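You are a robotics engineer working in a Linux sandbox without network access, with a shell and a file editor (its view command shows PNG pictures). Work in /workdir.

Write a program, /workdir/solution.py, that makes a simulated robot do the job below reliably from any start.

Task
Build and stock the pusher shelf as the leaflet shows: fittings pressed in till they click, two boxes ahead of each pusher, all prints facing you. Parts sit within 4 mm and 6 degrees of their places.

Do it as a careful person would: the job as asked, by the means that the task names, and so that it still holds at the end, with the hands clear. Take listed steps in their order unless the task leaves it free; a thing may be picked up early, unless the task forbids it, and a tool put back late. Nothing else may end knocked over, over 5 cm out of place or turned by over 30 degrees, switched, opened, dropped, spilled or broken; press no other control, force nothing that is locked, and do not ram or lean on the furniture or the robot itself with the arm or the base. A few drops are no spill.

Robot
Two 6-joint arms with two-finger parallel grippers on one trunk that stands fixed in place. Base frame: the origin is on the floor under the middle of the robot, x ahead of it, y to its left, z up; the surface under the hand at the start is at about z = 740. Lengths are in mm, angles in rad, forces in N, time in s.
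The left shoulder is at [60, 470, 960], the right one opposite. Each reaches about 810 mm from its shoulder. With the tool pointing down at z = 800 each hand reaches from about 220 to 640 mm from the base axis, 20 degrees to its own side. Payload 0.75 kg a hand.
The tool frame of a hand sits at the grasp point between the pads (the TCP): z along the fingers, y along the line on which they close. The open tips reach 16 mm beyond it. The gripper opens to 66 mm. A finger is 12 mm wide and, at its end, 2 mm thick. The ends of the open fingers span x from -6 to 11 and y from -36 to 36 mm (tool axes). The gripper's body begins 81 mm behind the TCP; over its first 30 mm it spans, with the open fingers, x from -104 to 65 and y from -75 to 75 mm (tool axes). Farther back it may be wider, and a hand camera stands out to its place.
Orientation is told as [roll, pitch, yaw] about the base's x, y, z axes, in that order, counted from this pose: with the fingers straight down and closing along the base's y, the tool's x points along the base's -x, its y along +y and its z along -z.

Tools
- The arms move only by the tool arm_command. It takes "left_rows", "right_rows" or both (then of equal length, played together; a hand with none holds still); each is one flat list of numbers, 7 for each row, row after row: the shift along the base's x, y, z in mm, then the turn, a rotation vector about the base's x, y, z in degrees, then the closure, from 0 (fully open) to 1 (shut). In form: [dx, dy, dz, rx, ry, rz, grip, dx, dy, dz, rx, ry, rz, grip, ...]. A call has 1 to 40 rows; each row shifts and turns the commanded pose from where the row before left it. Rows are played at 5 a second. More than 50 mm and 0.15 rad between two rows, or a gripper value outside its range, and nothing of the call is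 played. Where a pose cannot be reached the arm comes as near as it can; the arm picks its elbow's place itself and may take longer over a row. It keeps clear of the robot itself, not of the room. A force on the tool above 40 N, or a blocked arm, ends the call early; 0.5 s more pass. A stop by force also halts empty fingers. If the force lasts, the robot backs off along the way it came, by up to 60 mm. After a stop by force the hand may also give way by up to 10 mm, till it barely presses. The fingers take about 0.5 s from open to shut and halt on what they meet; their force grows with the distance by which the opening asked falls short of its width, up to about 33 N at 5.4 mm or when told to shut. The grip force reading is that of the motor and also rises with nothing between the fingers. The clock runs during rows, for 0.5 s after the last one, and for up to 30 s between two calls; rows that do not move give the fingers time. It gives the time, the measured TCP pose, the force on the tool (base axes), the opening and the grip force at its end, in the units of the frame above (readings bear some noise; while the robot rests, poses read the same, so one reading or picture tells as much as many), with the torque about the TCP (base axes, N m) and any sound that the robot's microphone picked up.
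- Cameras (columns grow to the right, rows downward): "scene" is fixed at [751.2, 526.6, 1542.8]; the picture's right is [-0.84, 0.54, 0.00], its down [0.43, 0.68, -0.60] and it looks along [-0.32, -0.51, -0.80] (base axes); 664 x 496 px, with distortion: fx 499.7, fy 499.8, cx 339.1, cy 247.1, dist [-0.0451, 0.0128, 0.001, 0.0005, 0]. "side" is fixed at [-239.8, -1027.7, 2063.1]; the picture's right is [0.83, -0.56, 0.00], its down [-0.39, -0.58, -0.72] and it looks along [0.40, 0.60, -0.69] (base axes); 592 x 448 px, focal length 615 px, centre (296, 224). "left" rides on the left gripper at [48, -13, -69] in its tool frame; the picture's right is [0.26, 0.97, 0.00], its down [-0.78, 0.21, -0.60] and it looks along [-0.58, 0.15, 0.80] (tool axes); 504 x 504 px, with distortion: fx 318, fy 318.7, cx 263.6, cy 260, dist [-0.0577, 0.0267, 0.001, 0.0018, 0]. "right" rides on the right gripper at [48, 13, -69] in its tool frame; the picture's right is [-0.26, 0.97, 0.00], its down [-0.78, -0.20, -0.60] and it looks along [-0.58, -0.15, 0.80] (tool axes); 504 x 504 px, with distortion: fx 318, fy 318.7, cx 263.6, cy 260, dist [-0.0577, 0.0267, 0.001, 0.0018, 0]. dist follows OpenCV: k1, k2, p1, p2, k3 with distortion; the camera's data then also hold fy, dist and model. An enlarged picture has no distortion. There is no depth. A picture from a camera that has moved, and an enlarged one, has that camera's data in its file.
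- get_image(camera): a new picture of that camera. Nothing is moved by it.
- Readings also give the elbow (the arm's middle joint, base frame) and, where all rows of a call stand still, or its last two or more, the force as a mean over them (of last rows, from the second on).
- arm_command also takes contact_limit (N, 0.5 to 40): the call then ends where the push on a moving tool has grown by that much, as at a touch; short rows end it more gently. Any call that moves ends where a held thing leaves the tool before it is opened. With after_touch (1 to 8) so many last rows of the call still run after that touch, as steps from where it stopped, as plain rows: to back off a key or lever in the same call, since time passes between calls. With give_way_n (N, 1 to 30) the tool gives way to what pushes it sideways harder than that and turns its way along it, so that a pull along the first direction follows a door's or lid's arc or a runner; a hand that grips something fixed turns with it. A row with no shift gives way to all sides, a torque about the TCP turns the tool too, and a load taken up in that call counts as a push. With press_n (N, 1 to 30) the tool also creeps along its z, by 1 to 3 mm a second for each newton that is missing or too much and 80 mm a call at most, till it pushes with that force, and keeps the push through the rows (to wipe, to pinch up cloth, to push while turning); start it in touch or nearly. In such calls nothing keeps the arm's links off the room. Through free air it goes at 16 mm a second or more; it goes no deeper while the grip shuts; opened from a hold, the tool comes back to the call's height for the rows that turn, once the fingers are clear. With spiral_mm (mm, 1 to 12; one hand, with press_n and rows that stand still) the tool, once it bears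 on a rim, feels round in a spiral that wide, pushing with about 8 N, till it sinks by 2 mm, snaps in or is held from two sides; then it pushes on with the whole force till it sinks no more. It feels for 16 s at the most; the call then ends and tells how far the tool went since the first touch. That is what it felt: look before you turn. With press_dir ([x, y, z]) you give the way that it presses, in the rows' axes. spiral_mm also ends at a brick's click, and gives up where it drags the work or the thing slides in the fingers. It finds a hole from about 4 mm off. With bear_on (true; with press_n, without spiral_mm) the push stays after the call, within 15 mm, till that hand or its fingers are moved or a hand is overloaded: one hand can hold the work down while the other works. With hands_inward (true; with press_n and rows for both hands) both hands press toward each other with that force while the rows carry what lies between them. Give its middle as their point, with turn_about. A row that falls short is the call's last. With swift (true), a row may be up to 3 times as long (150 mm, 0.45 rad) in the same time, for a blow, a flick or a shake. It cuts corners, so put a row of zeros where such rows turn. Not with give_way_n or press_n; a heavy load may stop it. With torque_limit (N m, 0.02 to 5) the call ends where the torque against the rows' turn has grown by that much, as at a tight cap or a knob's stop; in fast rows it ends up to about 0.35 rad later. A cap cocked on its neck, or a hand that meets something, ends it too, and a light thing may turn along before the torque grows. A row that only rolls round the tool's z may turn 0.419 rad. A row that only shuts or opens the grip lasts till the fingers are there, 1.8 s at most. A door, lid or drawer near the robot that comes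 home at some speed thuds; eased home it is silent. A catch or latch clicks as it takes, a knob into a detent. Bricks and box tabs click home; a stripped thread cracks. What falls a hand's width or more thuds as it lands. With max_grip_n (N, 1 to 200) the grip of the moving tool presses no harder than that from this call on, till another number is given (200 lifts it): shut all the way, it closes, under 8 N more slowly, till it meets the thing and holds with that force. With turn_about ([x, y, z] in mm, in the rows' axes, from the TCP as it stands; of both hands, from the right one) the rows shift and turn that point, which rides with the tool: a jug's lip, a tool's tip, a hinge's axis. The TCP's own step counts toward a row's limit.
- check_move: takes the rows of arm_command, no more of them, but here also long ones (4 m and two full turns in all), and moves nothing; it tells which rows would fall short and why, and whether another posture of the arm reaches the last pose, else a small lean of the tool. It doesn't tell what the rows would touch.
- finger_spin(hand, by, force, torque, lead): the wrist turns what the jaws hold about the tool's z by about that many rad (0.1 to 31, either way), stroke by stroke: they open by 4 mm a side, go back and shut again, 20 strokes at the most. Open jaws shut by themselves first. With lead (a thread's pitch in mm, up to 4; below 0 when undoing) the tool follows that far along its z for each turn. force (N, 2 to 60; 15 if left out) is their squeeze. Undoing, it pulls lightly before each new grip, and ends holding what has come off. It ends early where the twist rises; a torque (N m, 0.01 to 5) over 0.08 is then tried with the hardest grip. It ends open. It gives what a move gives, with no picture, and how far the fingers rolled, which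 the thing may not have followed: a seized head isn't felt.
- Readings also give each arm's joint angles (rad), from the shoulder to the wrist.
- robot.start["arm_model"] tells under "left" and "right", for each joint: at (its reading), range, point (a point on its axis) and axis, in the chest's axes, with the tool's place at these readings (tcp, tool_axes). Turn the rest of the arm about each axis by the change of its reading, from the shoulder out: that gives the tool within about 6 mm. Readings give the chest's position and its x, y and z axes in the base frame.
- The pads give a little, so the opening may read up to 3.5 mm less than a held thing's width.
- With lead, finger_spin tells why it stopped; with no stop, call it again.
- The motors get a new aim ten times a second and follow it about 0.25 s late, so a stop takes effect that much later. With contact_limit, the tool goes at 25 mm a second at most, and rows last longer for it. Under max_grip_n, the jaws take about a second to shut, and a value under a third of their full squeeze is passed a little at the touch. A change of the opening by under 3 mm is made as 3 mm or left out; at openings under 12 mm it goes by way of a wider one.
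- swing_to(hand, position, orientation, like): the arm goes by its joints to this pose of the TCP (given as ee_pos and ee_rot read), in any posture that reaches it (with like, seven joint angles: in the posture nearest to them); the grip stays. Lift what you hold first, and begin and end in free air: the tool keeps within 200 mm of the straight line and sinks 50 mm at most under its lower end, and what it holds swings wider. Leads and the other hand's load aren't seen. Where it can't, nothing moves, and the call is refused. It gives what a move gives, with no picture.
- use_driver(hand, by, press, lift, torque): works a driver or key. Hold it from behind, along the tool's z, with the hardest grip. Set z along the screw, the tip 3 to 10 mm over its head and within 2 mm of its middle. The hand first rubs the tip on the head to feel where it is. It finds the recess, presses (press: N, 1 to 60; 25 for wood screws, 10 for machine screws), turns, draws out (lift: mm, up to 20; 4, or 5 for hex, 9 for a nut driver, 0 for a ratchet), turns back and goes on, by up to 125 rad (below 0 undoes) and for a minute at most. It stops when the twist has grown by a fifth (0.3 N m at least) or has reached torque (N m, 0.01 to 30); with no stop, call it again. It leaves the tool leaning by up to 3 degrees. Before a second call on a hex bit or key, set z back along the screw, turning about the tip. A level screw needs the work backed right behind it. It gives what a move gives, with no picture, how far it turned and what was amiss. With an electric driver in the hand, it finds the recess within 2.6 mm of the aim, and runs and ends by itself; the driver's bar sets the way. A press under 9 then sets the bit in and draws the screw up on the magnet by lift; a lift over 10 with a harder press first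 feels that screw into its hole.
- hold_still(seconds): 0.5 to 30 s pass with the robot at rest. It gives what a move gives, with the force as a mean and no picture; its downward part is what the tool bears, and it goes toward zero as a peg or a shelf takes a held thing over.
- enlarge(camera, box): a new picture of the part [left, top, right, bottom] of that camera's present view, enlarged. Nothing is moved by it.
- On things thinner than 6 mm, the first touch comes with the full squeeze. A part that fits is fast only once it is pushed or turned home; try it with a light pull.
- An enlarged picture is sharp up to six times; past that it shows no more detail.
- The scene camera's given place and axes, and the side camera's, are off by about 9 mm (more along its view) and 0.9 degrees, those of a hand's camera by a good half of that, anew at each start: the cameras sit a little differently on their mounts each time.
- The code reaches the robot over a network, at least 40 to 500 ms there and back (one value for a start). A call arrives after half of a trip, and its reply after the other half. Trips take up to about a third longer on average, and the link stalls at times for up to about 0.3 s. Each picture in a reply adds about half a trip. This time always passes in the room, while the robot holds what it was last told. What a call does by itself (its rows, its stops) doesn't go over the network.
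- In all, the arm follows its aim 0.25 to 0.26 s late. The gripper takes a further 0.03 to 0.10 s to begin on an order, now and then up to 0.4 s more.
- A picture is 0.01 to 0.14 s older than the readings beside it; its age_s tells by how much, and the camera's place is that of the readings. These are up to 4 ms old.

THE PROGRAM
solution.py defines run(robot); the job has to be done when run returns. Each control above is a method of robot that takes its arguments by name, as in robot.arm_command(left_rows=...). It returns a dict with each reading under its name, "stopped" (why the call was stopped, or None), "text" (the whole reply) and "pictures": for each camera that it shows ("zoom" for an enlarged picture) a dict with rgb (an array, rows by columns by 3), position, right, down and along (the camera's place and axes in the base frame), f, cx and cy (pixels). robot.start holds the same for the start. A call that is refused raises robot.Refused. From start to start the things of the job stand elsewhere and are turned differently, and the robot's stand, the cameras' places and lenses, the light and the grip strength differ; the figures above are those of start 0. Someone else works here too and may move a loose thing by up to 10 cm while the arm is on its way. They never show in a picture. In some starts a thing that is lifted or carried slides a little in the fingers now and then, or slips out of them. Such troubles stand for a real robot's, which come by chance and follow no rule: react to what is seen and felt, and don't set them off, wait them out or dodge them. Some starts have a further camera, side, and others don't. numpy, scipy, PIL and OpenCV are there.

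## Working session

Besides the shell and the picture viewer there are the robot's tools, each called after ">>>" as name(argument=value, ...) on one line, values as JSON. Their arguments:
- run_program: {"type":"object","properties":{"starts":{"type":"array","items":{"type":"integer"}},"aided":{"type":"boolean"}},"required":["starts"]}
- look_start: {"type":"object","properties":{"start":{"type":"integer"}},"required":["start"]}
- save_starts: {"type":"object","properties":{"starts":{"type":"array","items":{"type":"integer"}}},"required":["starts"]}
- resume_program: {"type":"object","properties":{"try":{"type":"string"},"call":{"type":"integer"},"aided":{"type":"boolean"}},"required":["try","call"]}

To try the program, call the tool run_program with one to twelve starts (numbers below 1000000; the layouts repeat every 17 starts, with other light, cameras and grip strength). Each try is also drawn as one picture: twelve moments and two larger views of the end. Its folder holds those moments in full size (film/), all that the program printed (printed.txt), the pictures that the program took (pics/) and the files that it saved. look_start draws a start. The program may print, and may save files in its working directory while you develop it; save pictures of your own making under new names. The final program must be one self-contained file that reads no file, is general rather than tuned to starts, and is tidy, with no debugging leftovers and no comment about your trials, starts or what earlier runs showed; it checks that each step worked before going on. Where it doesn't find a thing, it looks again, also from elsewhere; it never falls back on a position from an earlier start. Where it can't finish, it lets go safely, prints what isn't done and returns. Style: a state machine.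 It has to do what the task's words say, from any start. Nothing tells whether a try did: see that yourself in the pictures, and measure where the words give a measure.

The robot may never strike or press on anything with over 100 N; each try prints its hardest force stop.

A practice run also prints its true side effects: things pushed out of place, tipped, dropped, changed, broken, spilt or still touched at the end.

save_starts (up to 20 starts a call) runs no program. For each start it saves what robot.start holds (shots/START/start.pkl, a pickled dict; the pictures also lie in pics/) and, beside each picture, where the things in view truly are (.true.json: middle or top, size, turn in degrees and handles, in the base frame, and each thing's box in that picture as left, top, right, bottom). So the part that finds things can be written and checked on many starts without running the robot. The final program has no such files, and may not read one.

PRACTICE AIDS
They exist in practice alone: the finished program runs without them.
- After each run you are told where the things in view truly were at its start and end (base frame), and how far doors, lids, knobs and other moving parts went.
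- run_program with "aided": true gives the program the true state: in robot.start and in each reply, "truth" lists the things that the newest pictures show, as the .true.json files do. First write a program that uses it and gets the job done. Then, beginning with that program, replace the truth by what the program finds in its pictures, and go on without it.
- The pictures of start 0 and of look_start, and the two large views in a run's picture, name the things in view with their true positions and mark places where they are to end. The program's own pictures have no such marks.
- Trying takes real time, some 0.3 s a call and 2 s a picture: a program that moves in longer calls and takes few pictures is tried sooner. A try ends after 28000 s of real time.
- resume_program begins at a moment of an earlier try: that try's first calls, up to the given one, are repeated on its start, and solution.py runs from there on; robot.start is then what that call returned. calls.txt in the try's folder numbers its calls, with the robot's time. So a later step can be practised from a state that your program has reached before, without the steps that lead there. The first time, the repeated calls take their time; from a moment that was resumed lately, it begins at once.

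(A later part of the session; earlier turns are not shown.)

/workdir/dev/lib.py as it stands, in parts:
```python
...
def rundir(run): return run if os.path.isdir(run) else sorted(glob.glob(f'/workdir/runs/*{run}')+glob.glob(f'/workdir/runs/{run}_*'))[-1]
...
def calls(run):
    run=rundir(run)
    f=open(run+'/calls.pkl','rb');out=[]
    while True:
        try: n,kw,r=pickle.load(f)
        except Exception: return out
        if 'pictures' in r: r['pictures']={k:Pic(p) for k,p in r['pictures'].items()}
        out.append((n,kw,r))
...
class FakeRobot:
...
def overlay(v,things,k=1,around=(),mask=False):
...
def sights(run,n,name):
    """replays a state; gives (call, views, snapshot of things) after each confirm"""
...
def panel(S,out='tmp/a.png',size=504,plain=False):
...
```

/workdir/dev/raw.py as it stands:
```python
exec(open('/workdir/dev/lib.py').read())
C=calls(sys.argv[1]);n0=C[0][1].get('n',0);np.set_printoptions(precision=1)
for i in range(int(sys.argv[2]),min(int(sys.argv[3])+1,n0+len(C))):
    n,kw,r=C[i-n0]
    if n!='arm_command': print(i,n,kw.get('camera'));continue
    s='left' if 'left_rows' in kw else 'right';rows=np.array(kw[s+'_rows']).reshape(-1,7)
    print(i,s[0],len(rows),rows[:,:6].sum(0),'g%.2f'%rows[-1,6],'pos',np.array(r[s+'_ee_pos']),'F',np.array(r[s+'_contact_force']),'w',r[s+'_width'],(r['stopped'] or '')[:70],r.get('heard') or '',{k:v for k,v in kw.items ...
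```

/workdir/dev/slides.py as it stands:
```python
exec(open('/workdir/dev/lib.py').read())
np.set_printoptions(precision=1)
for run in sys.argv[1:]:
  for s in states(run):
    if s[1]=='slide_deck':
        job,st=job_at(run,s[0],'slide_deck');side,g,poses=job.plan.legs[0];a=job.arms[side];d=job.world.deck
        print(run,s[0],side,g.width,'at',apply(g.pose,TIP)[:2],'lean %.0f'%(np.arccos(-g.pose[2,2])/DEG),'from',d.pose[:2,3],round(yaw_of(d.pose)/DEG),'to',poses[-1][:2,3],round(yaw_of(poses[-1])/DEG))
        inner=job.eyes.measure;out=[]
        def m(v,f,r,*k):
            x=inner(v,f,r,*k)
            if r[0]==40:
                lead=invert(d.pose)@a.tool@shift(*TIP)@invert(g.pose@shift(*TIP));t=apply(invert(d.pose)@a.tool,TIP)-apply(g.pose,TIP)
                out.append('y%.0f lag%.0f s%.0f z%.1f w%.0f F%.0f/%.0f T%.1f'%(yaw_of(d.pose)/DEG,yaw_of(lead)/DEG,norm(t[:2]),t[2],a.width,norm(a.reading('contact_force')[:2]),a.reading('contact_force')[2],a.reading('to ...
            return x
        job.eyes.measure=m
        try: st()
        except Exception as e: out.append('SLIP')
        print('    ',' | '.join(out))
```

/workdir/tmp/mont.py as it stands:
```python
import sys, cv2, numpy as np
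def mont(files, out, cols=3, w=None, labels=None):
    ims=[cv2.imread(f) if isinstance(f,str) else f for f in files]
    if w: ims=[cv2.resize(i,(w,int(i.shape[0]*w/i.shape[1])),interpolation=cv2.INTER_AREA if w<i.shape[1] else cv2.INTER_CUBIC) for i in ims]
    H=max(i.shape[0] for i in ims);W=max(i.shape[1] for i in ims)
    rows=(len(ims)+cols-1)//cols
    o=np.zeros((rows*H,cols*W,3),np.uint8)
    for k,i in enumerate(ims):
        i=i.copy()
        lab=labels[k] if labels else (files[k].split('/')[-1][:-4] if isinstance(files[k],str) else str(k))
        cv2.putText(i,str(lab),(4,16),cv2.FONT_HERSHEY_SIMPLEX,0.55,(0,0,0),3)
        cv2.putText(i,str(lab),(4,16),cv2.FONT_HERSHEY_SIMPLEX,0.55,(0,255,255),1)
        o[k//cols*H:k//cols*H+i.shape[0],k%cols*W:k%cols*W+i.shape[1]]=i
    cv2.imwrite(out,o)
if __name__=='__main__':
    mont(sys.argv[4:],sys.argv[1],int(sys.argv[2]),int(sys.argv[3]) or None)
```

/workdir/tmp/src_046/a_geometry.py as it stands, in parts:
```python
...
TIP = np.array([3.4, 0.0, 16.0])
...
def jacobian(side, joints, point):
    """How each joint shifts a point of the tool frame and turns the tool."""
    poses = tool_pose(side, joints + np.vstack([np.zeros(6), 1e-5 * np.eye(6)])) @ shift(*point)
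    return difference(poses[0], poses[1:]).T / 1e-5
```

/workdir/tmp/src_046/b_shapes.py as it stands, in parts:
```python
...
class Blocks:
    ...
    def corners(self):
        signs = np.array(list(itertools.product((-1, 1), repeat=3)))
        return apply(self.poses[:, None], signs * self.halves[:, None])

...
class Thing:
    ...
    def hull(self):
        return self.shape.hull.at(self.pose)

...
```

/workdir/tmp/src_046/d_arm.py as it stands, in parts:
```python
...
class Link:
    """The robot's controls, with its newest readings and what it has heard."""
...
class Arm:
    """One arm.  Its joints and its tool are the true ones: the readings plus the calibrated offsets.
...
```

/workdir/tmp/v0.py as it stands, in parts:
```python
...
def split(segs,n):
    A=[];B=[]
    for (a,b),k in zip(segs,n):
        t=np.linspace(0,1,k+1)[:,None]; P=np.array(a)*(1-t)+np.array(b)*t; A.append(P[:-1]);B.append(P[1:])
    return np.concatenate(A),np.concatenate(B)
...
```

```bash
cd /workdir; cat src/b_shapes.py
```

```text
# ------------------------------------------------------------------------------------------------ blocks

class Blocks:
    """Rectangular blocks: the poses of their middles, their half sizes and their looks."""

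    def __init__(self, poses, halves, looks):
        self.poses, self.halves, self.looks = poses, halves, looks

    def __add__(self, other):
        return Blocks(np.concatenate([self.poses, other.poses], -3), np.concatenate([self.halves, other.halves]),
                      np.concatenate([self.looks, other.looks]))

    def __getitem__(self, chosen):
        return Blocks(self.poses[..., chosen, :, :], self.halves[chosen], self.looks[chosen])

    def at(self, pose):
        return Blocks(pose[..., None, :, :] @ self.poses, self.halves, self.looks)

    def grown(self, margin):
        return Blocks(self.poses, self.halves + margin, self.looks)

    def corners(self):
        signs = np.array(list(itertools.product((-1, 1), repeat=3)))
        return apply(self.poses[:, None], signs * self.halves[:, None])

    def gap(self, others, limit):
        """For each pose in the stack, the least distance to the other blocks (at most the limit)."""
        stack = self.poses.shape[:-3]
        mine = self.poses.reshape((int(np.prod(stack)),) + self.poses.shape[-3:])
        reach, span = (abs(poses[..., :3, :3]) @ halves[..., None] for poses, halves in
                       ((mine, self.halves), (others.poses, others.halves)))
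        near = True
        for axis in (X, Y, Z):
            near = near & (abs(mine[..., axis, 3:] - others.poses[:, axis, 3]) < reach[..., axis, :] + span[:, axis, 0] + limit)
        case, i, j = np.nonzero(near)
        relative = invert(mine[case, i]) @ others.poses[j]
        axes = np.swapaxes(relative[:, :3, :3], 1, 2)
        crossed = np.cross(np.eye(3)[:, None], axes[:, None]).reshape(-1, 9, 3)
        tests = np.concatenate([np.broadcast_to(np.eye(3), axes.shape), axes, unit(crossed)], 1)
        apart = (abs(tests @ relative[:, :3, 3:]) - abs(tests) @ self.halves[i, :, None]
                 - abs(tests @ relative[:, :3, :3]) @ others.halves[j, :, None])[..., 0]
        gaps = np.full(len(mine), float(limit))
        np.minimum.at(gaps, case, np.where(norm(tests) > 0.5, apart, -np.inf).max(1))
        return gaps.reshape(stack)

    def trace(self, eye, rays):
        """For each ray from the eye, the distance to the first opaque block and the colour seen."""
        rotations = self.poses[:, :3, :3]
        origins = ((eye - self.poses[:, :3, 3])[:, None] @ rotations)
        slopes = 1 / (rays @ rotations + 1e-12)
        middle, half = -origins * slopes, self.halves[:, None] * abs(slopes)
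        entries = middle - half
        depths = entries.max(-1)
        depths[(depths > (middle + half).min(-1)) | (depths < 0)] = 1e5
        opacity = self.looks[:, 3:]
        block, ray = np.where(opacity == 1, depths, 2e5).argmin(0), np.arange(len(rays))
        face = entries[block, ray].argmax(-1)
        normals = -rotations[block, :, face] * np.sign(slopes[block, ray, face])[:, None]
        colours = self.looks[block, :3] * (0.68 + normals @ [0.02, 0.01, 0.32])[:, None]
        for clear in np.flatnonzero(opacity < 1):
            colours += (depths[clear] < depths[block, ray])[:, None] * opacity[clear] * (self.looks[clear, :3] - colours)
        return depths[block, ray], colours


def blocks(look, *extents):
    """Blocks of one look (red, green and blue beside the table's grey, and opacity) from x, y and z ranges."""
    ranges = np.array(extents, float).reshape(-1, 3, 2)
    return Blocks(make_pose(np.eye(3), ranges.mean(-1)), np.diff(ranges)[..., 0] / 2, np.tile(look, (len(ranges), 1)))


def join(parts):
    return sum(parts, NOTHING)


BLACK, GREY, WHITE = (0.31, 0.29, 0.27, 1), (1.1, 1.08, 1.08, 1), (1.4, 1.38, 1.36, 1)
CLEAR, CREAM, WOOD, YELLOW = (0.62, 0.74, 0.73, 0.3), (1.27, 1.2, 1.12, 1), (1.32, 1.07, 0.77, 1), (1.5, 1.3, 0.3, 1)
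BOX_LOOKS = {"teal": (0.5, 1.03, 1.01, 1), "purple": (0.9, 0.63, 1.11, 1), "orange": (1.5, 0.92, 0.5, 1)}
NOTHING = blocks(BLACK)
TABLE_TOP = blocks((0.93, 0.93, 0.93, 1), (0, 2000, -2000, 2000, TABLE - 100, TABLE))
ROBOT_PLATE = blocks(BLACK, (-200, 190, -800, 800, TABLE, 840))


# ------------------------------------------------------------------------------------------------- robot

FINGER = join([blocks(BLACK, (-1.4 - 0.36 * end, 8.2 + 0.28 * end, *sorted((0, side * (2 + 0.36 * start))),
                              -end / np.cos(slant), -start / np.cos(slant))).at(shift(y=1 - side, z=TIP[Z]) @ turn(X, slant))
               for start, end in ((0, 10), (10, 26), (26, 48)) for side, slant in ((1, 4 * DEG), (-1, 25 * DEG))])
FINGER += blocks(BLACK, (-23, 30, 4, 25, -80, -32))
HAND = blocks(BLACK, (-24, 34, -75, 75, -112, -79), (42, 74, -40, 40, -100, -55), (-108, -20, -32, 32, -150, -95),
              (-36, 50, -48, 48, -215, -100))
LIMBS = (blocks(BLACK, (-35, 80, -35, 35, 0, 335)), blocks(BLACK, (-32, 32, -40, 40, -35, 320)))


def fingers(opening):
    """Both fingers in the tool frame."""
    finger = FINGER.at(shift(y=max(opening, 0) / 2))
    return finger + finger.at(np.diag([1.0, -1.0, 1.0, 1.0]))


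def arm_blocks(side, joints, opening):
    upper, fore, _, tool = link_poses(side, joints)
    return (fingers(opening) + HAND).at(tool) + LIMBS[0].at(upper) + LIMBS[1].at(fore)


# ------------------------------------------------------------------------------------------------ things

TRACK_X, DIVIDER_X = (-70.2, -14.1, 42.0), (-98.2, -42.1, 14.0, 70.0)
DECK_TOP, POCKET_FLOOR, POCKET_Y = 16.0, 11.0, 8.1


def deck_blocks():
    edges = sorted([x + side * 15.65 for x in TRACK_X for side in (-1, 1)]
                   + [x + side * 7.55 for x in DIVIDER_X for side in (-1, 1)] + [-114, 114])
    ribs = [(left, right, -62.8, 79, 11, 16) for left, right in zip(edges[::2], edges[1::2])]
    return blocks(BLACK, *ribs, (-114, 114, -88.5, 88.5, 0, 5), (-114, 114, -66.9, 88.5, 5, 11),
                  (-114, 114, 79, 88.5, 11, 16), (-114, 114, -66.9, -62.8, 11, 16),
                  (-105, 77, -78.8, -71.5, 5, 16), (-114, 114, -88.5, -82.6, 5, 16), (-114, -105, -82.6, -66.9, 5, 16),
                  (77, 90.5, -82.6, -66.9, 5, 16), (105.5, 114, -82.6, -66.9, 5, 16),
                  (90.5, 105.5, -82.6, -79.8, 5, 16), (90.5, 105.5, -69.2, -66.9, 5, 16))


class Shape:
    """What a kind of thing looks like, what room it takes and how it can lie on the table."""

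    def __init__(self, parts, hue, tips=(), hull=None, slides=None):
        self.parts, self.hue, self.hull = parts, hue, hull or parts
        self.rests = [self.grounded(tip) for tip in (np.eye(4), *tips)]
        axes, signs = np.eye(3), np.array(list(itertools.product((-1, 1), repeat=2)))
        self.length = axes[parts.halves[0].argmax()]
        self.slides = np.array([(0, 0, 0), *(slides or (-13 * self.length, 13 * self.length))])
        across = np.array([a * axes[(k + 1) % 3] + b * axes[(k + 2) % 3] for k in range(3) for a, b in signs])
        along = np.repeat(axes, 4, 0)
        self.ends = [apply(parts.poses[:, None], (across + side * along) * parts.halves[:, None]).reshape(-1, 3)
                     for side in (-1, 1)]

    def grounded(self, tip):
        """The shape tipped, with its middle over the origin and its lowest point on the table."""
        corners = self.hull.at(tip).corners().reshape(-1, 3)
        middle = (corners.min(0) + corners.max(0)) / 2 * (not np.allclose(tip, np.eye(4)))
        return shift(-middle[X], -middle[Y], -corners[:, Z].min()) @ tip

    def pieces(self, length):
        """The edges of the blocks, cut into pieces of about this length."""
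        start, end = self.ends
        counts = np.round(norm(end - start) / length + 0.1).astype(int)
        edge = np.repeat(np.arange(len(counts)), counts)
        index = np.arange(len(edge)) - (np.cumsum(counts) - counts)[edge]
        step = (end - start)[edge] / counts[edge, None]
        return start[edge] + index[:, None] * step, start[edge] + (index[:, None] + 1) * step


def tipped(axis, *angles):
    return [turn(axis, angle * DEG) for angle in angles]


STRIP = blocks(WHITE, (-90, 90, -1.5, 1.5, 0, 36))
SHAPES = {
    "deck": Shape(deck_blocks(), "dark", hull=blocks(BLACK, (-114, 114, -88.5, 88.5, 0, DECK_TOP)),
                  slides=[(x, 0, 0) for x in (-28, -14, 14, 28)] + [(0, -13, 0), (0, 13, 0)]),
    "slab": Shape(blocks(BLACK, (-114, 114, -88.5, 88.5, 0, DECK_TOP)), "dark"),
    "leaflet": Shape(blocks(WHITE, (-210, 210, 0, 2, 0, 305)).at(turn(X, -32 * DEG)), "pale"),
    "stand": Shape(blocks(WOOD, (-130, 130, -35, 35, 0, 15)), "wood"),
    "track": Shape(blocks(GREY, (-15, 15, -70, 70, 0, 9), (-15, 15, 62, 70, 9, 21))
                   + blocks(WHITE, (-13, 13, -67, -63.5, 9, 61.5), (-13, 13, -63.5, -43.5, 9, 13.5),
                            (-6, 6, -58, -48, 13.5, 26))
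                   + blocks(CREAM, (-4, 4, -43.5, 62, 9, 9.4)), "pale", tipped(Y, 90, -90)),
    "divider": Shape(blocks(WHITE, (-7, 7, -70, 70, 0, 5)) + blocks(CLEAR, (-1.2, 1.2, -70, 70, 5, 44)), "pale",
                     tipped(Y, 98.4)),
    "fence": Shape(blocks(CLEAR, (-90, 90, -2, 2, 0, 55)), "pale", tipped(X, 90)),
    "strip": Shape(STRIP + join([blocks(look, (x - 26.2, x + 26.2, -1.52, -1.48, 22.7, 34))
                                 for x, look in zip((-56.1, 0, 56.1), BOX_LOOKS.values())]), "pale", tipped(X, 90, -90), hull=STRIP),
    "flag": Shape(blocks(GREY, (-7, 7, -5, 5, 0, 26)) + blocks(YELLOW, (-19.5, 19.5, -1, 1, 26, 86)), "yellow",
                  tipped(X, 93.5, -93.5)),
    **{hue: Shape(blocks(look, (-24, 24, -14, 14, 0, 82)), hue, tipped(X, 90, -90) + tipped(Y, 90, -90))
       for hue, look in BOX_LOOKS.items()},
}


class Thing:
    """A thing on the table, in a hand, or in a seat on a base: the stand or the deck."""

    def __init__(self, kind, pose):
        self.kind, self.shape, self.pose = kind, SHAPES[kind], pose
        self.base = self.seat = None
        self.moves = 0

    def put_on(self, base, seat):
        """From now on the thing goes along with the deck or the stand."""
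        self.base, self.seat, self.pose = base, seat, base.pose @ seat

    @property
    def parts(self):
        return self.shape.parts.at(self.pose)

    @property
    def hull(self):
        return self.shape.hull.at(self.pose)

    @property
    def middle(self):
        return self.hull.corners().mean((0, 1))

    def outline(self, view, scene):
        """The pieces of its edges that the view shows, and the step in colour to expect across each."""
        eye = view.pose[:3, 3]
        distance = norm(self.middle - eye)
        start, end = self.shape.pieces(np.clip(12 * distance / view.focal[0], 3, 14))
        first, last = apply(self.pose, start) - eye, apply(self.pose, end) - eye
        middle = (first + last) / 2
        shown = view.shows(first + eye) & view.shows(last + eye) & (norm(np.cross(unit(first), unit(last))) * view.focal[0] > 2)
        if not shown.any():
            return start[shown], end[shown], start[shown]
        aside, middle = 0.35 * unit(np.cross(last, first))[shown], middle[shown]
        offsets = scene.poses[:, :3, 3] - eye
        in_the_way = norm(np.cross(offsets[:, None], unit(middle))).min(1) < norm(scene.halves) + 1
        depths, colours = scene[in_the_way].trace(eye, unit(np.concatenate([middle - aside, middle + aside])))
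        depths, colours = depths.reshape(2, -1), colours.reshape(2, -1, 3)
        step = (colours[1] - colours[0]) / colours.mean((0, 2))[:, None]
        seen = (depths.min(0) > norm(middle) - 2.5) & ((norm(step) > 0.005) | (abs(depths[1] - depths[0]) > 3))
        return start[shown][seen], end[shown][seen], step[seen]


# -------------------------------------------------------------------------------------------------- grips

Grip = namedtuple("Grip", "pose width opening merit")
DOWN = (0, 0, -1)


def pinches(across, width, tips, toward=DOWN, play=16, merit=0.0, flush=False):
    """Grips that close along an axis of a thing, with the fingertips at these places, at several leans.

    In a flush grip it is the lower corner of the tips that keeps its depth as the tool leans.
    """
    poses, merits = [], []
    for (*tip, worth), lean, flip in itertools.product(tips, np.arange(-45, 46, 7.5) * DEG, (1, -1)):
        closing = flip * np.eye(3)[across]
        place = np.array(tip) - flush * 4.8 * abs(np.sin(lean)) * np.array(toward)
        poses.append(make_pose(np.column_stack([np.cross(closing, toward), closing, toward]), place)
                     @ turn(Y, lean) @ shift(*-TIP))
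        merits.append(merit + worth - flush * 4 * abs(lean))
    return Grip(np.array(poses), width, min(width + play, FULL_OPENING), np.array(merits))


def from_both_faces(across, width, face, depth, tips, **options):
    """Flush grips for a thing that lies on either of two opposite faces."""
    return [pinches(across, width, [np.array(tip) + side * depth * np.eye(4)[face] for tip in tips],
                    tuple(side * np.eye(3)[face]), flush=True, **options) for side in (1, -1)]


def along_x(z, *places):
    return [(x, 0, z, -abs(x) / 14) for x in places]


def along_y(z, *places):
    return [(0, y, z, -abs(y) / 14) for y in places]


GRIPS = {
    "deck": [pinches(across, width, [(x, y, 11.8, -np.hypot(x, y) / 12) for x in xs for y in ys], play=11, flush=True)
             for across, width, xs, ys in ((X, 41, TRACK_X, (-40, -20, 0, 25, 50)), (X, 36.5, [95.8], (-20, 5, 30)),
                                           (X, 8.2, [-109.9], (-20, 5, 30)), (Y, 25.7, TRACK_X, [-75.6]), (Y, 9.5, TRACK_X, [83.8]))],
    "track": [pinches(X, 30, along_y(5.2, -15, 0, 15, 30), flush=True), pinches(Y, 3.5, [(0, -65.2, 47, 0)], merit=-8),
              *from_both_faces(Y, 3.5, X, 0, [(0, -65.2, 40, -8)])],
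    "divider": [pinches(X, 2.4, along_y(30, -50, -25, -12, 0, 12, 25, 50)),
                *from_both_faces(Z, 44, X, 7.5, along_y(22, -50, -35, 0, 35, 50))],
    "fence": [pinches(Y, 4, along_x(41, -80, -56, 0, 56, 80)),
              *from_both_faces(Z, 55, Y, 2.5, along_x(27.5, -65, -40, 0, 40, 65))],
    "strip": [pinches(Y, 3, along_x(27, -75, -50, -25, 0, 25, 50, 75), play=13),
              *from_both_faces(Z, 36, Y, 2, along_x(18, -65, -40, 0, 40, 65))],
    "flag": [pinches(Y, 10, [(0, 0, 15, 0)], flush=True), pinches(Y, 2, [(0, 0, 70, 0)], merit=-4),
             *from_both_faces(X, 14, Y, 3, [(0, 0, 8, 0)])],
    **dict.fromkeys(BOX_LOOKS, [pinches(Y, 28, [(0, 0, 65, 0)], flush=True), pinches(X, 48, [(0, 0, 60, 0)], merit=-2),
                                *from_both_faces(X, 48, Y, 2, [(0, 0, z, -2) for z in (18, 41, 64)]),
                                *from_both_faces(Y, 28, X, -4, [(0, 0, z, -2) for z in (18, 41, 64)])]),
}


# -------------------------------------------------------------------------------------------- the leaflet

Step = namedtuple("Step", "stage name kind seat")
LANES = ("left", "middle", "right")
STEPS = [
    *(Step(1, f"{lane} track", "track", shift(x, POCKET_Y, POCKET_FLOOR)) for lane, x in zip(LANES, TRACK_X)),
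    *(Step(2, f"divider {n}", "divider", shift(x, POCKET_Y, POCKET_FLOOR)) for n, x in enumerate(DIVIDER_X, 1)),
    Step(3, "fence", "fence", shift(-14, -69.2, 5)),
    *(Step(4 + 2 * lane + row, f"{('first', 'second')[row]} {hue} box", hue, shift(TRACK_X[lane], -53.2, 20.2))
      for lane, hue in enumerate(BOX_LOOKS) for row in (0, 1)),
    Step(10, "price strip", "strip", shift(-14, -80.7, 5.5)),
    Step(11, "flag", "flag", shift(98, -74.5, 6.5)),
]
IN_STAND = {"fence": shift(-30, 20, 4), "strip": shift(-30, -20, 6), "flag": shift(112, 0, 4)}
REVERSIBLE, CLICKING = ("divider",), ("track", "divider", "fence", "flag")


def way_in(step):
    """The part's poses on the deck, from where it waits to where it is let go.

    The strip leans forward, so that the rear finger clears the fence and the boxes.
    """
    if step.kind in BOX_LOOKS:
        second = step.name.startswith("second")
        return np.array([shift(step.seat[X, 3], y, z) for y, z in
                         ((-92 if second else -84, 66), (-48, 66), (-49, 39 if second else 21))])
    rim = DECK_TOP - step.seat[Z, 3]
    if step.kind == "strip":
        return np.array([shift(0, y, z) @ step.seat @ turn(X, 14 * DEG) for y, z in ((-2, 60), (-2, rim + 3), (0, 0))])
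    return np.array([shift(z=z) @ step.seat for z in ({"track": 24, "flag": 30}.get(step.kind, 52), rim + 3, 0)])
```

```bash
cd /workdir; export OMP_NUM_THREADS=1 OPENBLAS_NUM_THREADS=1; cat > tmp/v.py <<'E'
exec(open('/workdir/dev/lib.py').read())
S=sights('046_start17',470,'reach')[-1:]+sights('046_start31',607,'reach')[-1:]
panel(S,plain=True,size=480)
for s in S:
    t=s[2][s[3][-1]];print(t.pose,t.hull.corners()[...,2].min())
E
python3 tmp/v.py
```

```text
ended the left hand does not get down to the divider
ended the left hand does not get down to the divider
[[  0.1  -0.8  -0.7 576.1]
 [ -0.1  -0.7   0.7 174.7]
 [ -1.    0.   -0.1 747.7]
 [  0.    0.    0.    1. ]] 740.0
[[ -0.    1.    0.1 503.5]
 [  0.1   0.1  -1.  328.4]
 [ -1.    0.   -0.1 747.7]
 [  0.    0.    0.    1. ]] 740.0
```

View /workdir/tmp/a.png

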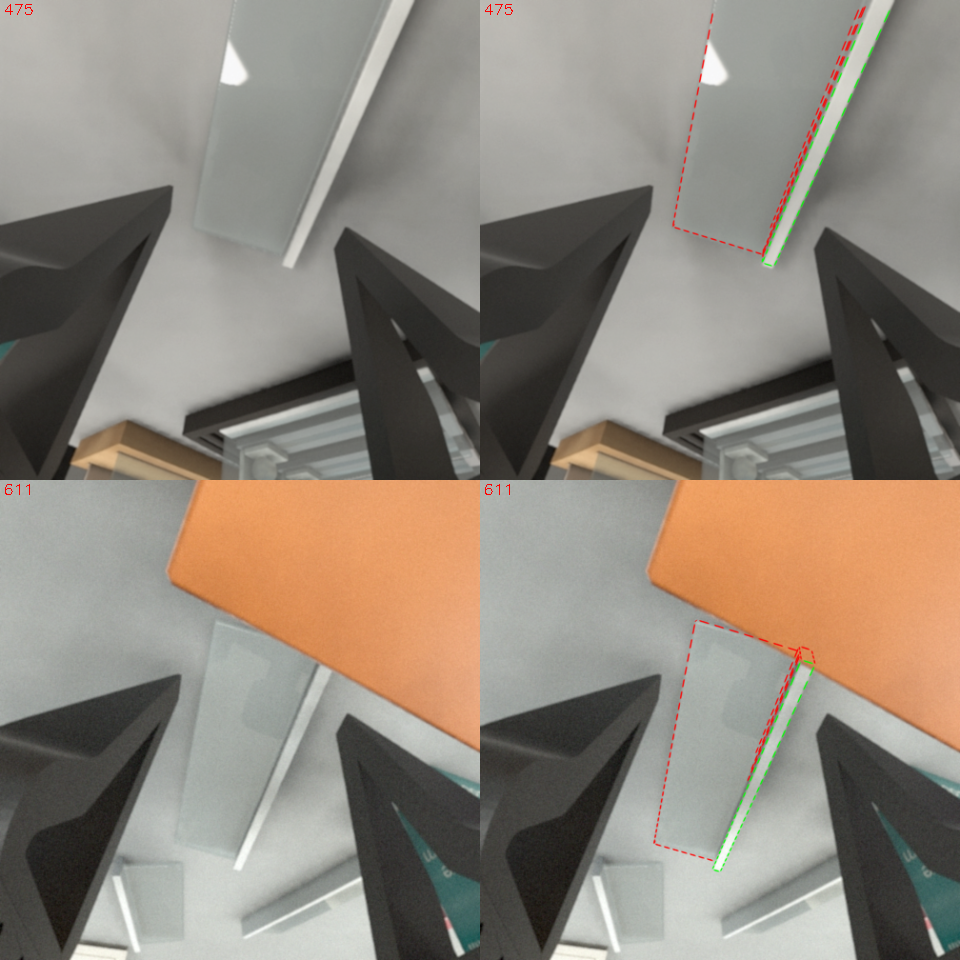

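```bash
cd /workdir; for f in runs/04[56]_*/log.txt; do python3 - $f <<'E'
import sys,re
L=open(sys.argv[1]).read().split('\n');o=[]
for i,l in enumerate(L):
    if 'reach divider' in l and "44," in l:
        for j in range(i+1,min(i+14,len(L))):
            if 'take width' in L[j]: o.append(L[j].split('width')[1].replace('  ',' '));break
            if 'TROUBLE' in L[j]: o.append(' T');break
if o: print(sys.argv[1][5:16],*o)
E
done; python3 dev/raw.py 046_start26 457 466; python3 dev/raw.py 046_start26 540 545; sed -n 1,162p src/a_geometry.py | grep -n "TIP\b" | head
```

```text
045_start1/  T
045_start2/  43.0 tip [293.6 144.8 741.1]
045_start6/  43.2 tip [425.6 114.2 740.7]  43.2 tip [620.5 303.9 742.1]
046_start17  43.2 tip [402.8 222.9 743.4]  T  T  T  T  T  T
046_start19  43.2 tip [293.7 142.1 741.6]
046_start26  43.1 tip [497.9 240.6 742.5]  43.1 tip [468. 421.6 741.6]  43.1 tip [624.2 226.2 743.8]  43.3 tip [621.1 225.2 743.9]
046_start27  43.2 tip [524.5 347.4 741.9]  43.2 tip [442.4 174.4 742.3]  43.2 tip [508.2 286.6 741.8]
046_start31  T  T  T
046_start32  43.1 tip [568.4 404.3 739.1]  43.1 tip [501.6 276.4 743.3]
457 l 5 [ -4.2  -5.6 -50.9   0.1   0.1  -0.7] g0.09 pos [607.4 227.2 770. ] F [-4.3  1.2  1.1] w 60.1   
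458 get_image left
459 l 2 [ 1.9 -0.9  0.2 -0.1 -0.4 -0.8] g0.09 pos [608.8 226.2 768.2] F [ 2.7 -2.2 -0.5] w 60.1   
460 l 4 [ 3.5 -1.6 16.9 -0.7 -1.3  0.7] g0.09 pos [607.3 226.7 768.2] F [ 3.5 -1.  -3.7] w 60.1   
461 l 5 [  2.5   4.6 -29.9   0.2   0.5   0.4] g0.09 pos [610.1 224.7 755.1] F [-8.4  4.5  2. ] w 60.1   
462 l 2 [-0.9  1.  -2.   0.4  0.2  0.1] g0.09 pos [610.6 225.2 755.1] F [-8.1  3.6  2.8] w 59.8   
463 l 2 [-1.2  0.7 -2.5  0.4  0.5 -0.6] g0.09 pos [610.6 225.  755. ] F [-7.5  2.7  4.4] w 59.8   
464 l 2 [-1.   0.7 -2.1  0.1  0.2  0.7] g0.09 pos [610.6 225.  755. ] F [-8.9  3.2  5.5] w 59.8   
465 l 1 [0. 0. 0. 0. 0. 0.] g1.00 pos [611.1 224.3 754.9] F [-4.1 -0.3  5. ] w 43.1   
466 l 6 [ 4.6 -4.3 63.9 -1.1 -1.6 -0.3] g1.00 pos [611.1 224.8 795.6] F [ 3.2 -1.3  0. ] w 0.0 stopped in row 6 (left hand): the held thing left the tool; the comman  
540 l 2 [ 0.3  0.6 -2.4  0.1 -0.1  0.2] g1.00 pos [687.5 392.4 778.2] F [-4.4  1.   1.1] w 0.0   
541 l 5 [ -3.7   4.4 -24.5  -0.2   0.9   0. ] g1.00 pos [686.8 391.4 762.5] F [-1.1 -0.8  4.3] w 0.0   
542 l 2 [ 2.5  1.   0.6  0.3 -0.7  0.5] g1.00 pos [687.8 391.5 762.4] F [-7.5  0.1  6.5] w 0.0   
543 l 2 [-1.4  0.6 -3.1  0.3  0.4 -0.1] g1.00 pos [688.9 391.6 762.5] F [-4.1  0.3  6.3] w 0.0   
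544 l 2 [-1.7  0.6 -2.5  0.3  0.5  0.1] g1.00 pos [689.  391.7 762.4] F [-6.5  0.3  8.3] w 0.0   
545 l 1 [0. 0. 0. 0. 0. 0.] g0.85 pos [688.9 391.1 762.5] F [-3.  -0.6  7.7] w 9.5   
115:TIP = np.array([3.4, 0.0, 16.0])
```

```bash
cd /workdir; python3 dev/raw.py 046_start27 168 183; python3 dev/raw.py 046_start27 203 214;  python3 dev/raw.py 046_start19 128 141; python3 dev/slides.py 046_start17 046_start19 046_start26 046_start27 046_start31 046_start32 2>&1 | cut -c1-260
```

```text
168 r 2 [-1.3 -1.6 -2.5 -0.5  0.4  0.2] g0.21 pos [ 539.2 -101.8  776.6] F [-4.8 -3.1  3.2] w 51.8   
169 r 1 [0. 0. 0. 0. 0. 0.] g1.00 pos [ 538.2 -101.5  776.5] F [-5.9 -3.2  4.1] w 40.8   
170 r 4 [ 2.9  2.8  8.1  0.8 -0.6 -0.3] g1.00 pos [ 538.2 -101.5  776.4] F [-6.6 -4.2 -0.1] w 40.8   
171 r 4 [ 2.8  2.7  8.2  0.8 -0.6 -0.2] g1.00 pos [ 538.3 -101.2  776.5] F [-8.5 -5.7 -2.9] w 40.8   
172 r 4 [ 2.7  2.7  8.3  0.8 -0.6 -0.2] g1.00 pos [ 538.5 -100.5  777.2] F [-5.5 -2.8 -5.4] w 40.8   
173 r 4 [ 2.6  2.6  8.4  0.8 -0.6 -0.2] g1.00 pos [539.4 -98.8 778.6] F [-3.  -2.1 -7.2] w 40.8   
174 r 5 [-19.2  11.5  -4.8  -2.2   0.1  -0.9] g1.00 pos [534.1 -93.9 776.3] F [11.6  4.3 -7.3] w 40.8   
175 get_image right
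176 r 6 [-20.7  19.8   1.    0.2   0.3   0.7] g1.00 pos [518.1 -79.8 776.8] F [ 8.9  2.3 -7.6] w 41.0   
177 get_image right
178 r 5 [-4.3  2.8 -1.  -0.7  0.4 -7. ] g1.00 pos [506.2 -69.2 776.2] F [10.   5.3 -8.8] w 40.8   
179 get_image right
180 r 6 [  0.2   0.9  -1.   -0.3   0.6 -10.3] g1.00 pos [498.2 -60.1 775. ] F [ 8.7  5.5 -9.6] w 41.0   
181 get_image right
182 r 8 [  4.2  -1.7  -2.   -0.9   0.8 -13.2] g1.00 pos [505.  -59.1 784.2] F [-2.3 -0.9  0.5] w 0.0 stopped in row 6 (right hand): the held thing left the tool; the comma  
183 l 1 [0. 0. 0. 0. 0. 0.] g0.00 pos [ 317.3  389.4 1049.9] F [-1.5  0.3 -0.9] w 65.9   
203 r 2 [-0.1  0.1 -0.5  0.   0.1 -0. ] g0.21 pos [491.3 -75.3 771.7] F [-0.8 -2.4  5.9] w 52.1   
204 r 1 [0. 0. 0. 0. 0. 0.] g1.00 pos [490.2 -74.5 771.9] F [-6.  -4.1  5.9] w 41.0   
205 r 4 [ 3.1  2.9  7.2  0.8 -0.7 -0.1] g1.00 pos [490.3 -74.4 771.9] F [-6.9 -6.4  1.8] w 41.0   
206 r 4 [ 3.   2.8  7.3  0.8 -0.7 -0.1] g1.00 pos [490.3 -74.4 771.8] F [ 0.6 -1.2  5.4] w 41.0   
207 r 4 [ 2.9  2.8  7.4  0.8 -0.7 -0.1] g1.00 pos [490.9 -73.3 772. ] F [-5.3 -5.5 -4.7] w 41.0   
208 r 4 [ 2.9  2.7  7.5  0.8 -0.7 -0.1] g1.00 pos [491.4 -72.1 772.4] F [-1.8 -2.6 -7.7] w 41.0   
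209 r 4 [ 2.8  2.7  7.6  0.8 -0.7 -0.1] g1.00 pos [492.7 -70.4 773.1] F [ 3.5  2.6 -9. ] w 41.0   
210 r 4 [ -2.5  -4.2 -14.3  -2.7   1.5  -2.1] g1.00 pos [491.2 -68.5 775.4] F [-5.9 -4.7 -5.1] w 41.0   
211 get_image right
212 r 6 [-2.5 -2.6 10.5  0.1 -0.4 -9.2] g1.00 pos [486.2 -67.7 771.8] F [ 8.4  8.2 -9. ] w 41.3   
213 get_image right
214 r 7 [  0.    0.5  -0.3  -0.7   0.5 -12.3] g1.00 pos [490.  -67.6 782.3] F [-4.1 -2.8  0.7] w 0.0 stopped in row 5 (right hand): the held thing left the tool; the comma  
128 r 4 [  0.6   0.4 -20.6   0.2   0.1  -0. ] g0.21 pos [520.2 -92.1 766.7] F [0.1 0.1 4.6] w 51.8   
129 r 1 [0. 0. 0. 0. 0. 0.] g1.00 pos [521.1 -92.2 766.6] F [2.2 2.3 7.3] w 41.0   
130 r 4 [ 2.6  2.6  7.1  0.7 -0.7 -0.1] g1.00 pos [521.  -92.3 766.7] F [-2.7 -1.9  2.1] w 41.0   
131 r 4 [ 2.5  2.5  7.2  0.7 -0.7 -0.1] g1.00 pos [521.1 -92.2 766.8] F [-2.6 -1.3 -2.3] w 41.0   
132 r 4 [ 2.4  2.4  7.3  0.7 -0.7 -0. ] g1.00 pos [521.2 -92.  766.9] F [-4.1 -2.5 -6.3] w 41.0   
133 r 4 [ 2.4  2.4  7.3  0.7 -0.7 -0. ] g1.00 pos [521.5 -91.  767.5] F [-5.9 -4.2 -7.6] w 41.0   
134 r 4 [ 2.3  2.3  7.4  0.7 -0.7 -0. ] g1.00 pos [523.2 -90.1 768.5] F [ 1.3  0.7 -9.4] w 41.0   
135 r 5 [ -2.4  -8.  -14.9  -2.4   1.2   5.1] g1.00 pos [526.3 -96.5 770.5] F [-7.6 -6.6 -5.3] w 41.0   
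136 get_image right
137 r 6 [-2.  -7.   9.8 -0.2 -0.5  9.9] g1.00 pos [ 526.3 -107.8  768.1] F [ 6.8  5.1 -7.4] w 41.0   
138 get_image right
139 r 6 [ -1.3  -1.2 -11.2  -1.3   0.1  11.5] g1.00 pos [ 527.5 -109.1  770.4] F [-6.  -5.8 -4.8] w 41.2   
140 get_image right
141 r 5 [ 0.5 -1.4 -1.1 -0.5  0.1  7.7] g1.00 pos [ 527.4 -101.6  779.8] F [-2.   0.  -0.3] w 0.0 stopped in row 4 (right hand): the held thing left the tool; the comma  
046_start17 108 right 41 at [ 42. -20.] lean 0 from [497.3 -26.8] -90 to [476. -75.] -90
     y-89 lag-0 s1 z1.2 w41 F13/-11 T0.0 | y-89 lag-0 s1 z1.6 w41 F11/-11 T0.1 | y-90 lag-0 s1 z1.8 w41 F11/-11 T0.1
046_start19 128 right 41 at [42.  0.] lean 8 from [560.6 -88.9] -179 to [559.3 -88.3] -151
     y-175 lag0 s0 z2.6 w41 F10/-5 T-0.3 | y-167 lag1 s1 z3.2 w41 F8/-7 T-0.3 | y-158 lag4 s1 z4.1 w41 F8/-5 T-0.4 | SLIP
046_start19 158 right 36.5 at [95.8  5. ] lean 0 from [563.2 -91.9] -157 to [ 524. -120.] -90
     y-154 lag1 s1 z2.0 w36 F1/-8 T-0.3 | y-146 lag1 s1 z2.4 w36 F10/-8 T-0.6 | y-138 lag3 s1 z3.3 w37 F8/-3 T-0.6 | y-127 lag4 s1 z3.5 w37 F6/-4 T-0.6 | y-118 lag4 s1 z3.7 w37 F8/-2 T-0.6 | y-109 lag5 s1 z4.0 w37 F7/-3 T-0.7 | y-101 lag7 s1 z4.4 w38 F8/-3 T-0
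046_start26 127 left 41 at [-14.1   0. ] lean 45 from [568.4  68.2] -90 to [571.4  30.4] -90
     y-91 lag1 s2 z1.5 w41 F11/-5 T0.1 | y-90 lag1 s2 z1.7 w41 F11/-4 T-0.0
046_start26 152 left 41 at [-70.2 -20. ] lean 23 from [573.7  37. ] -89 to [575.7   0.4] -89
     y-89 lag0 s2 z3.3 w41 F13/-4 T0.0 | y-88 lag0 s2 z3.6 w41 F13/-2 T-0.0 | y-88 lag0 s2 z3.6 w41 F13/-2 T0.2 | y-88 lag-0 s2 z3.9 w41 F3/-2 T0.4 | y-87 lag-1 s2 z4.0 w41 F4/-2 T0.4
046_start26 178 right 36.5 at [ 95.8 -20. ] lean 15 from [579.5  -1.4] -87 to [ 596. -210.] -90
     y-86 lag0 s1 z1.4 w36 F13/-9 T-0.0 | y-86 lag0 s1 z1.7 w36 F11/-8 T0.1 | y-87 lag-0 s0 z2.2 w36 F10/-8 T0.1 | y-88 lag-1 s0 z2.6 w36 F9/-8 T0.2 | y-88 lag-1 s0 z3.0 w36 F9/-8 T0.3 | y-89 lag-1 s0 z3.1 w36 F9/-8 T0.2 | y-90 lag-1 s0 z3.2 w36 F9/-8 T0.0 | y
046_start27 124 left 41 at [-14.1  25. ] lean 38 from [575.4  16.8] 9 to [524. -45.] 4
     y11 lag-0 s1 z1.9 w41 F5/-9 T0.0 | y12 lag-1 s1 z2.4 w41 F11/-10 T0.1 | y12 lag-4 s2 z3.2 w41 F4/-8 T0.3 | y4 lag-5 s2 z3.4 w41 F12/-4 T0.4
046_start27 168 right 41 at [-14.1   0. ] lean 30 from [555.  -89.7] 3 to [488. -90.] -90
     y1 lag-0 s4 z2.2 w41 F12/-7 T-0.0 | y-1 lag1 s2 z3.0 w41 F9/-8 T-0.4 | y-6 lag1 s1 z3.3 w41 F11/-9 T0.1 | y-11 lag-2 s2 z3.8 w41 F10/-10 T0.5 | SLIP
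046_start27 203 right 41 at [-14.1 -20. ] lean 15 from [512.9 -49.2] -14 to [488. -90.] -90
     y-16 lag-0 s1 z2.7 w41 F8/-5 T0.3 | y-21 lag-2 s1 z3.3 w41 F12/-9 T0.5 | SLIP
046_start27 233 right 41 at [-14.1 -20. ] lean 15 from [510.  -44.8] -23 to [476. -75.] -90
     y-26 lag-0 s0 z3.0 w41 F8/-5 T0.3 | SLIP
046_start27 261 right 41 at [-14.1   0. ] lean 23 from [512.  -38.1] -29 to [488. -90.] -90
     y-28 lag-0 s5 z2.8 w41 F4/-9 T0.0 | SLIP
046_start27 290 right 41 at [-14.1   0. ] lean 30 from [526.6 -50.1] -31 to [488. -90.] -90
     y-34 lag-2 s5 z3.0 w41 F10/-8 T0.3 | SLIP
046_start27 317 right 41 at [-14.1   0. ] lean 23 from [528.6 -50.4] -34 to [488. -90.] -90
     y-38 lag-2 s1 z3.5 w41 F8/-5 T0.3 | SLIP
046_start27 343 right 41 at [-14.1   0. ] lean 23 from [568.9 -86.5] -39 to [488. -90.] -90
     y-40 lag-0 s1 z1.7 w41 F6/-12 T-0.1 | y-40 lag-0 s1 z1.9 w41 F12/-12 T0.1 | y-43 lag-0 s1 z2.2 w41 F14/-11 T-0.0 | y-52 lag-0 s1 z2.1 w41 F1/-9 T0.0 | y-63 lag-0 s0 z2.0 w41 F7/-7 T0.0 | y-72 lag-0 s0 z2.2 w41 F10/-7 T0.0 | y-81 lag-0 s1 z2.5 w41 F7/-7 T0
046_start31 171 left 41 at [-14.1   0. ] lean 38 from [606.8  79.9] -145 to [597.5  59.7] -90
     y-142 lag1 s2 z2.1 w41 F6/-9 T-0.3 | y-136 lag5 s4 z2.6 w41 F10/-10 T-0.3 | SLIP
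046_start31 201 left 41 at [-14.1   0. ] lean 38 from [604.   81.8] -129 to [598.7  62.6] -90
     y-129 lag2 s2 z1.9 w41 F13/3 T-0.4 | y-125 lag10 s4 z3.3 w42 F6/-5 T-0.4 | SLIP
046_start31 230 left 41 at [-14.1   0. ] lean 30 from [604.5  81.8] -125 to [603.9  83.7] -90
     y-121 lag0 s2 z2.3 w41 F9/-7 T-0.1 | y-113 lag1 s1 z2.5 w41 F12/-10 T-0.2 | y-103 lag1 s1 z2.7 w41 F12/-5 T-0.1 | y-94 lag1 s1 z2.9 w41 F13/-6 T-0.2 | y-90 lag1 s1 z2.9 w41 F13/-5 T-0.1
046_start31 259 left 41 at [-70.2  25. ] lean 30 from [602.4  84.6] -90 to [577.5  19.9] -90
     y-90 lag1 s1 z4.5 w41 F13/-1 T-0.2 | y-89 lag1 s1 z4.9 w41 F11/-2 T0.0 | y-88 lag1 s1 z5.2 w41 F11/-2 T0.2 | y-89 lag1 s1 z5.4 w41 F13/-6 T0.4 | y-88 lag-1 s1 z5.3 w41 F11/-7 T0.3 | y-89 lag-1 s1 z5.4 w41 F12/-7 T0.3
046_start31 288 right 36.5 at [ 95.8 -20. ] lean 23 from [579.5  17.1] -89 to [532.6 -98.1] -90
     y-88 lag1 s2 z2.1 w36 F11/-9 T-0.1 | y-89 lag1 s2 z2.2 w36 F12/-9 T0.1 | y-89 lag1 s2 z2.2 w36 F7/-9 T0.2 | y-89 lag1 s2 z2.4 w36 F10/-8 T-0.1 | y-90 lag1 s2 z2.4 w36 F9/-9 T-0.0 | y-90 lag1 s2 z2.4 w36 F9/-9 T-0.0
046_start31 383 right 41 at [-14.1   0. ] lean 15 from [533.6 -98.5] -91 to [ 524. -120.] -90
     y-90 lag1 s1 z2.6 w41 F13/-5 T-0.0 | y-89 lag1 s1 z2.8 w41 F13/-6 T0.0
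046_start32 139 left 41 at [-14.1   0. ] lean 30 from [545.7  52.2] -96 to [544.3  15. ] -95
     y-97 lag1 s3 z1.2 w41 F11/-7 T0.0 | y-95 lag1 s4 z1.4 w41 F12/-5 T-0.1
046_start32 165 right 36.5 at [95.8  5. ] lean 15 from [549.2  11.8] -95 to [ 536. -135.] -90
     y-93 lag1 s1 z3.1 w36 F13/-7 T-0.2 | y-92 lag0 s1 z3.5 w36 F12/-8 T-0.1 | y-91 lag0 s1 z3.6 w36 F10/-7 T-0.1 | y-91 lag0 s1 z3.9 w36 F10/-8 T-0.0 | y-91 lag0 s1 z4.2 w36 F10/-8 T-0.1 | y-91 lag0 s1 z4.4 w36 F9/-7 T-0.0 | y-90 lag0 s0 z4.8 w36 F9/-9 T-0.1
```

```bash
cd /workdir; export OMP_NUM_THREADS=1 OPENBLAS_NUM_THREADS=1; cat > tmp/v.py <<'E'
exec(open('/workdir/dev/lib.py').read())
import re
for s in (17,19,26,27,31,32):
    run='046_start%d'%s;C=calls(run)
    for l in open(rundir(run)+'/log.txt'):
        m=re.match(r' *(\d+) take_weight \[(.*)\]',l)
        if m:
            n=int(m.group(1));b=np.array(m.group(2).split(),float)/1e3;side='left' if 'left_rows' in C[n][1] else 'right'
            link=Link(FakeRobot(C[n][2]));a=Arm(link,side)
            J=jacobian(side,a.joints,TIP)[Z]/1000;tq=b*Arm.STIFFNESS
            print(s,n,side,'%.1f'%(J[1:3]@tq[1:3]/(J[1:3]@J[1:3])),tq[[1,2,4]]/J[[1,2,4]])
E
python3 tmp/v.py; python3 dev/brief.py 046_start27 124 168 2 | cut -c1-220; python3 dev/brief.py 046_start27 326 343 2 | cut -c1-220
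```

```text
17 114 right 9.7 [10.7  5.9 -0. ]
19 134 right 7.4 [ 7.   9.2 -0. ]
19 164 right 6.1 [ 5.8  7.1 63.9]
26 132 left 7.0 [ 6.2  9.7 10. ]
26 157 left 10.2 [10.4  9.6  6.1]
26 183 right 5.7 [6.1 4.1 9.9]
27 129 left 5.3 [ 5.5  4.4 -0. ]
27 173 right 5.8 [  6.3   3.9 120.3]
27 209 right 8.3 [8.2 8.8 0.7]
27 239 right 8.0 [7.7 9.3 6.9]
27 267 right 9.0 [ 8.3 11.   5. ]
27 295 right 6.4 [5.5 9.2 6.6]
27 323 right 9.0 [9.  9.1 3.7]
27 349 right 9.8 [ 9.6 10.2  6.5]
31 176 left 6.5 [6.3 7.4 8.1]
31 205 left 2.2 [2.1 2.7 4. ]
31 235 left 7.6 [ 5.5 13.8  4.8]
31 264 left 5.1 [4.2 8.2 2.9]
31 294 right 9.6 [10.5  6.4  6.9]
31 388 right 3.6 [ 4.7 -0.   7.8]
32 145 left 8.7 [9.2 7.2 7.1]
32 170 right 5.3 [5.5 4.4 5.4]
 h1[0.1 0.8 -1.4]
 124:slide_deck P2@16.1 P-2@16.0 P-8@17.6 P-8@18.3 129 take_weight [0 -13.7 -7.1 22.3 0 0]
   131 measure de77 d=[3.3 -3.7 0.8 0 -0.1 1.3] drift [0 1 1 -1 1 0] 0.1s
   133 measure de74 d=[1 0.3 1 -0.1 0.2 1] drift [0 1 0 -1 0 0] 0.1s
   135 measure de76 d=[0.5 2.3 3 1.5 0.4 3] drift [0 1 1 0 0 0] 0.1s
   137 measure de77 d=[0.6 0.2 1.8 0.1 0.6 0.4] drift [0 1 1 -1 0 -1] 0.1s
   try 82 [-1.3 1.6 0] try 57 [6.3 2 0] try 83 [11.5 1.9 0] try 82 [-14.1 1.3 0] try 61 [-8.5 0.9 0] try 82 [-2.8 13.8 0] try 83 [0.1 -10.6 0] 141 measure de82 st40 fe0 d=[0.5 0.3 0 0 0 0.1] drift [-1 0 
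[141 t=274] reach deck None score 13 [(right, 41, 23)]
   try 79 [-0.5 -0.3 0] try 47 [6.7 0.3 0] try 79 [12.7 1.1 0] try 79 [-13.8 -1.8 0] try 44 [-7.5 -0.6 0] try 79 [-0.7 11.8 0] try 79 [-0.3 -12.5 0] 145 measure de79 d=[0 0 0 0 0 0] drift [0 2 1 4 1 1] 0
   147 measure de17 d=[0 0 0 0 0 0] drift [0 2 1 4 1 1] 0.2s
   try 18 [0 0 0] try 27 [0 0 0] try 18 [0 0 0] try 14 [0 0 0] try 27 [0 0 0] try 32 [1.4 -19.2 0] try 14 [0 0 0] 147 measure de17 d=[0 0 0 0 0 0] drift [0 2 1 4 1 1] 0.2s !!reach the deck is not where it was
 147:recover
 150:search
   try 40 [30 -30.6 0] try 28 [0 0 0] try 28 [0 0 0] try 52 [15.7 -44 0] try 52 [2.5 -45.3 0] try 52 [28.7 -31 0] try 22 [0 0 0] 158 measure de52 or63 st80 tr53 d=[2.4 -5.4 0 0 0 -0.7] drift [1 -1 0 0 -1
   158 measure di70 di58 di51 d=[-1.9 -2.2 0 0 0 -0.1] drift [1 1 1 -2 -1 0] [1 1 1 -2 -1 0] 0.2s
[158 t=314] reach deck None score 15 [(right, 41, 30)]
   try 57 [0.2 -0.1 0] try 34 [6.9 -0.1 0] try 57 [13.4 1 0] try 57 [-13 -1.3 0] try 42 [7.1 0.9 0] try 57 [0.3 11.4 0] try 57 [0.2 -11.8 0] 161 measure de57 d=[0 0 0 0 0 0] drift [0 2 1 -2 -2 -1] 0.2s
   163 measure de70 d=[-0.2 3.1 0 0 0 -0.4] drift [-1 2 1 3 -1 0] 0.2s h1[0.6 1.3 1.9] h3[-1.2 -1 -2.1]
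 168:slide_deck

 326:recover
 328:search
   try 55 [-5.1 -4.8 0] try 35 [-10.3 0 0] try 55 [5 -12.4 0] try 55 [-15.2 2.8 0] try 77 [14.6 -20.7 0] try 55 [3 5.2 0] try 55 [-13.2 -14.9 0] 336 measure de77 or73 st79 fe30 tr61 d=[1.4 -1.9 0 0 0 -0.
[336 t=677] reach deck None score 18 [(right, 41, 23)]
   try 69 [0.6 -0.1 0] try 40 [5.7 -3.9 0] try 40 [-4.2 3.8 0] try 69 [-9.4 7.7 0] try 38 [-4.3 4.3 0] try 69 [8.6 9.4 0] try 69 [-7.4 -9.5 0] 339 measure de69 d=[0 0 0 0 0 -0] drift [0 1 1 -1 0 0] 0.1s
   341 measure de62 d=[-1.5 -1 0 0 0 -0.1] drift [0 2 1 1 2 1] 0.2s h1[0 -0.3 1.2] h0[-0.3 0.6 -1.1]
 343:slide_deck
```

```bash
cd /workdir; export OMP_NUM_THREADS=1 OPENBLAS_NUM_THREADS=1; cat > tmp/v.py <<'E'
exec(open('/workdir/dev/lib.py').read())
r='046_start27'
S=sights(r,141,'reach')+sights(r,158,'reach')+sights(r,308,'reach')
ims=[]
for n,views,things,idx in S:
    t=things[idx[-1]];im=overlay(views[0],[t],1,[u for u in things if u is not t]);cv2.putText(im,str(n),(3,14),0,.5,(0,0,255),1);ims.append(cv2.resize(im,(420,420)))
cv2.imwrite('tmp/a.png',np.vstack([np.hstack(ims[:3]),np.hstack(ims[3:6])]))
E
python3 tmp/v.py; python3 dev/raw.py 046_start27 142 150
```

```text
ended the deck is not where it was
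142 r 1 [0. 0. 0. 0. 0. 0.] g0.21 pos [ 433.  -243.9  844.1] F [-2.1 -1.  -0.4] w 51.8   
143 l 17 [-181.3  418.2  180.4   40.3  -33.3  -78.5] g0.21 pos [ 319.9  386.7 1049.4] F [ 2.6 -1.8  1.9] w 52.1   
144 r 16 [ 69.9 169.6  -4.8  26.7 -19.5  92.2] g0.21 pos [505.1 -78.1 837.3] F [-6.8 -4.2  0.5] w 51.8   
145 get_image right
146 r 5 [ -1.3  -1.  -49.5  -0.3   0.1  -0.1] g0.21 pos [506.1 -77.2 794. ] F [0.9 1.7 1.5] w 51.8   
147 get_image right
148 l 1 [0. 0. 0. 0. 0. 0.] g0.06 pos [ 319.1  388.  1049. ] F [ 1.1 -1.5  0.9] w 62.1   
149 r 1 [0. 0. 0. 0. 0. 0.] g0.06 pos [505.3 -77.6 792.4] F [-1.7 -0.8  0.6] w 61.8   
150 r 7 [  4.8 -28.7  72.7   0.4  -1.2   0.1] g0.06 pos [ 504.4 -100.2  851. ] F [ 7.4  4.7 -1.6] w 61.8   
```

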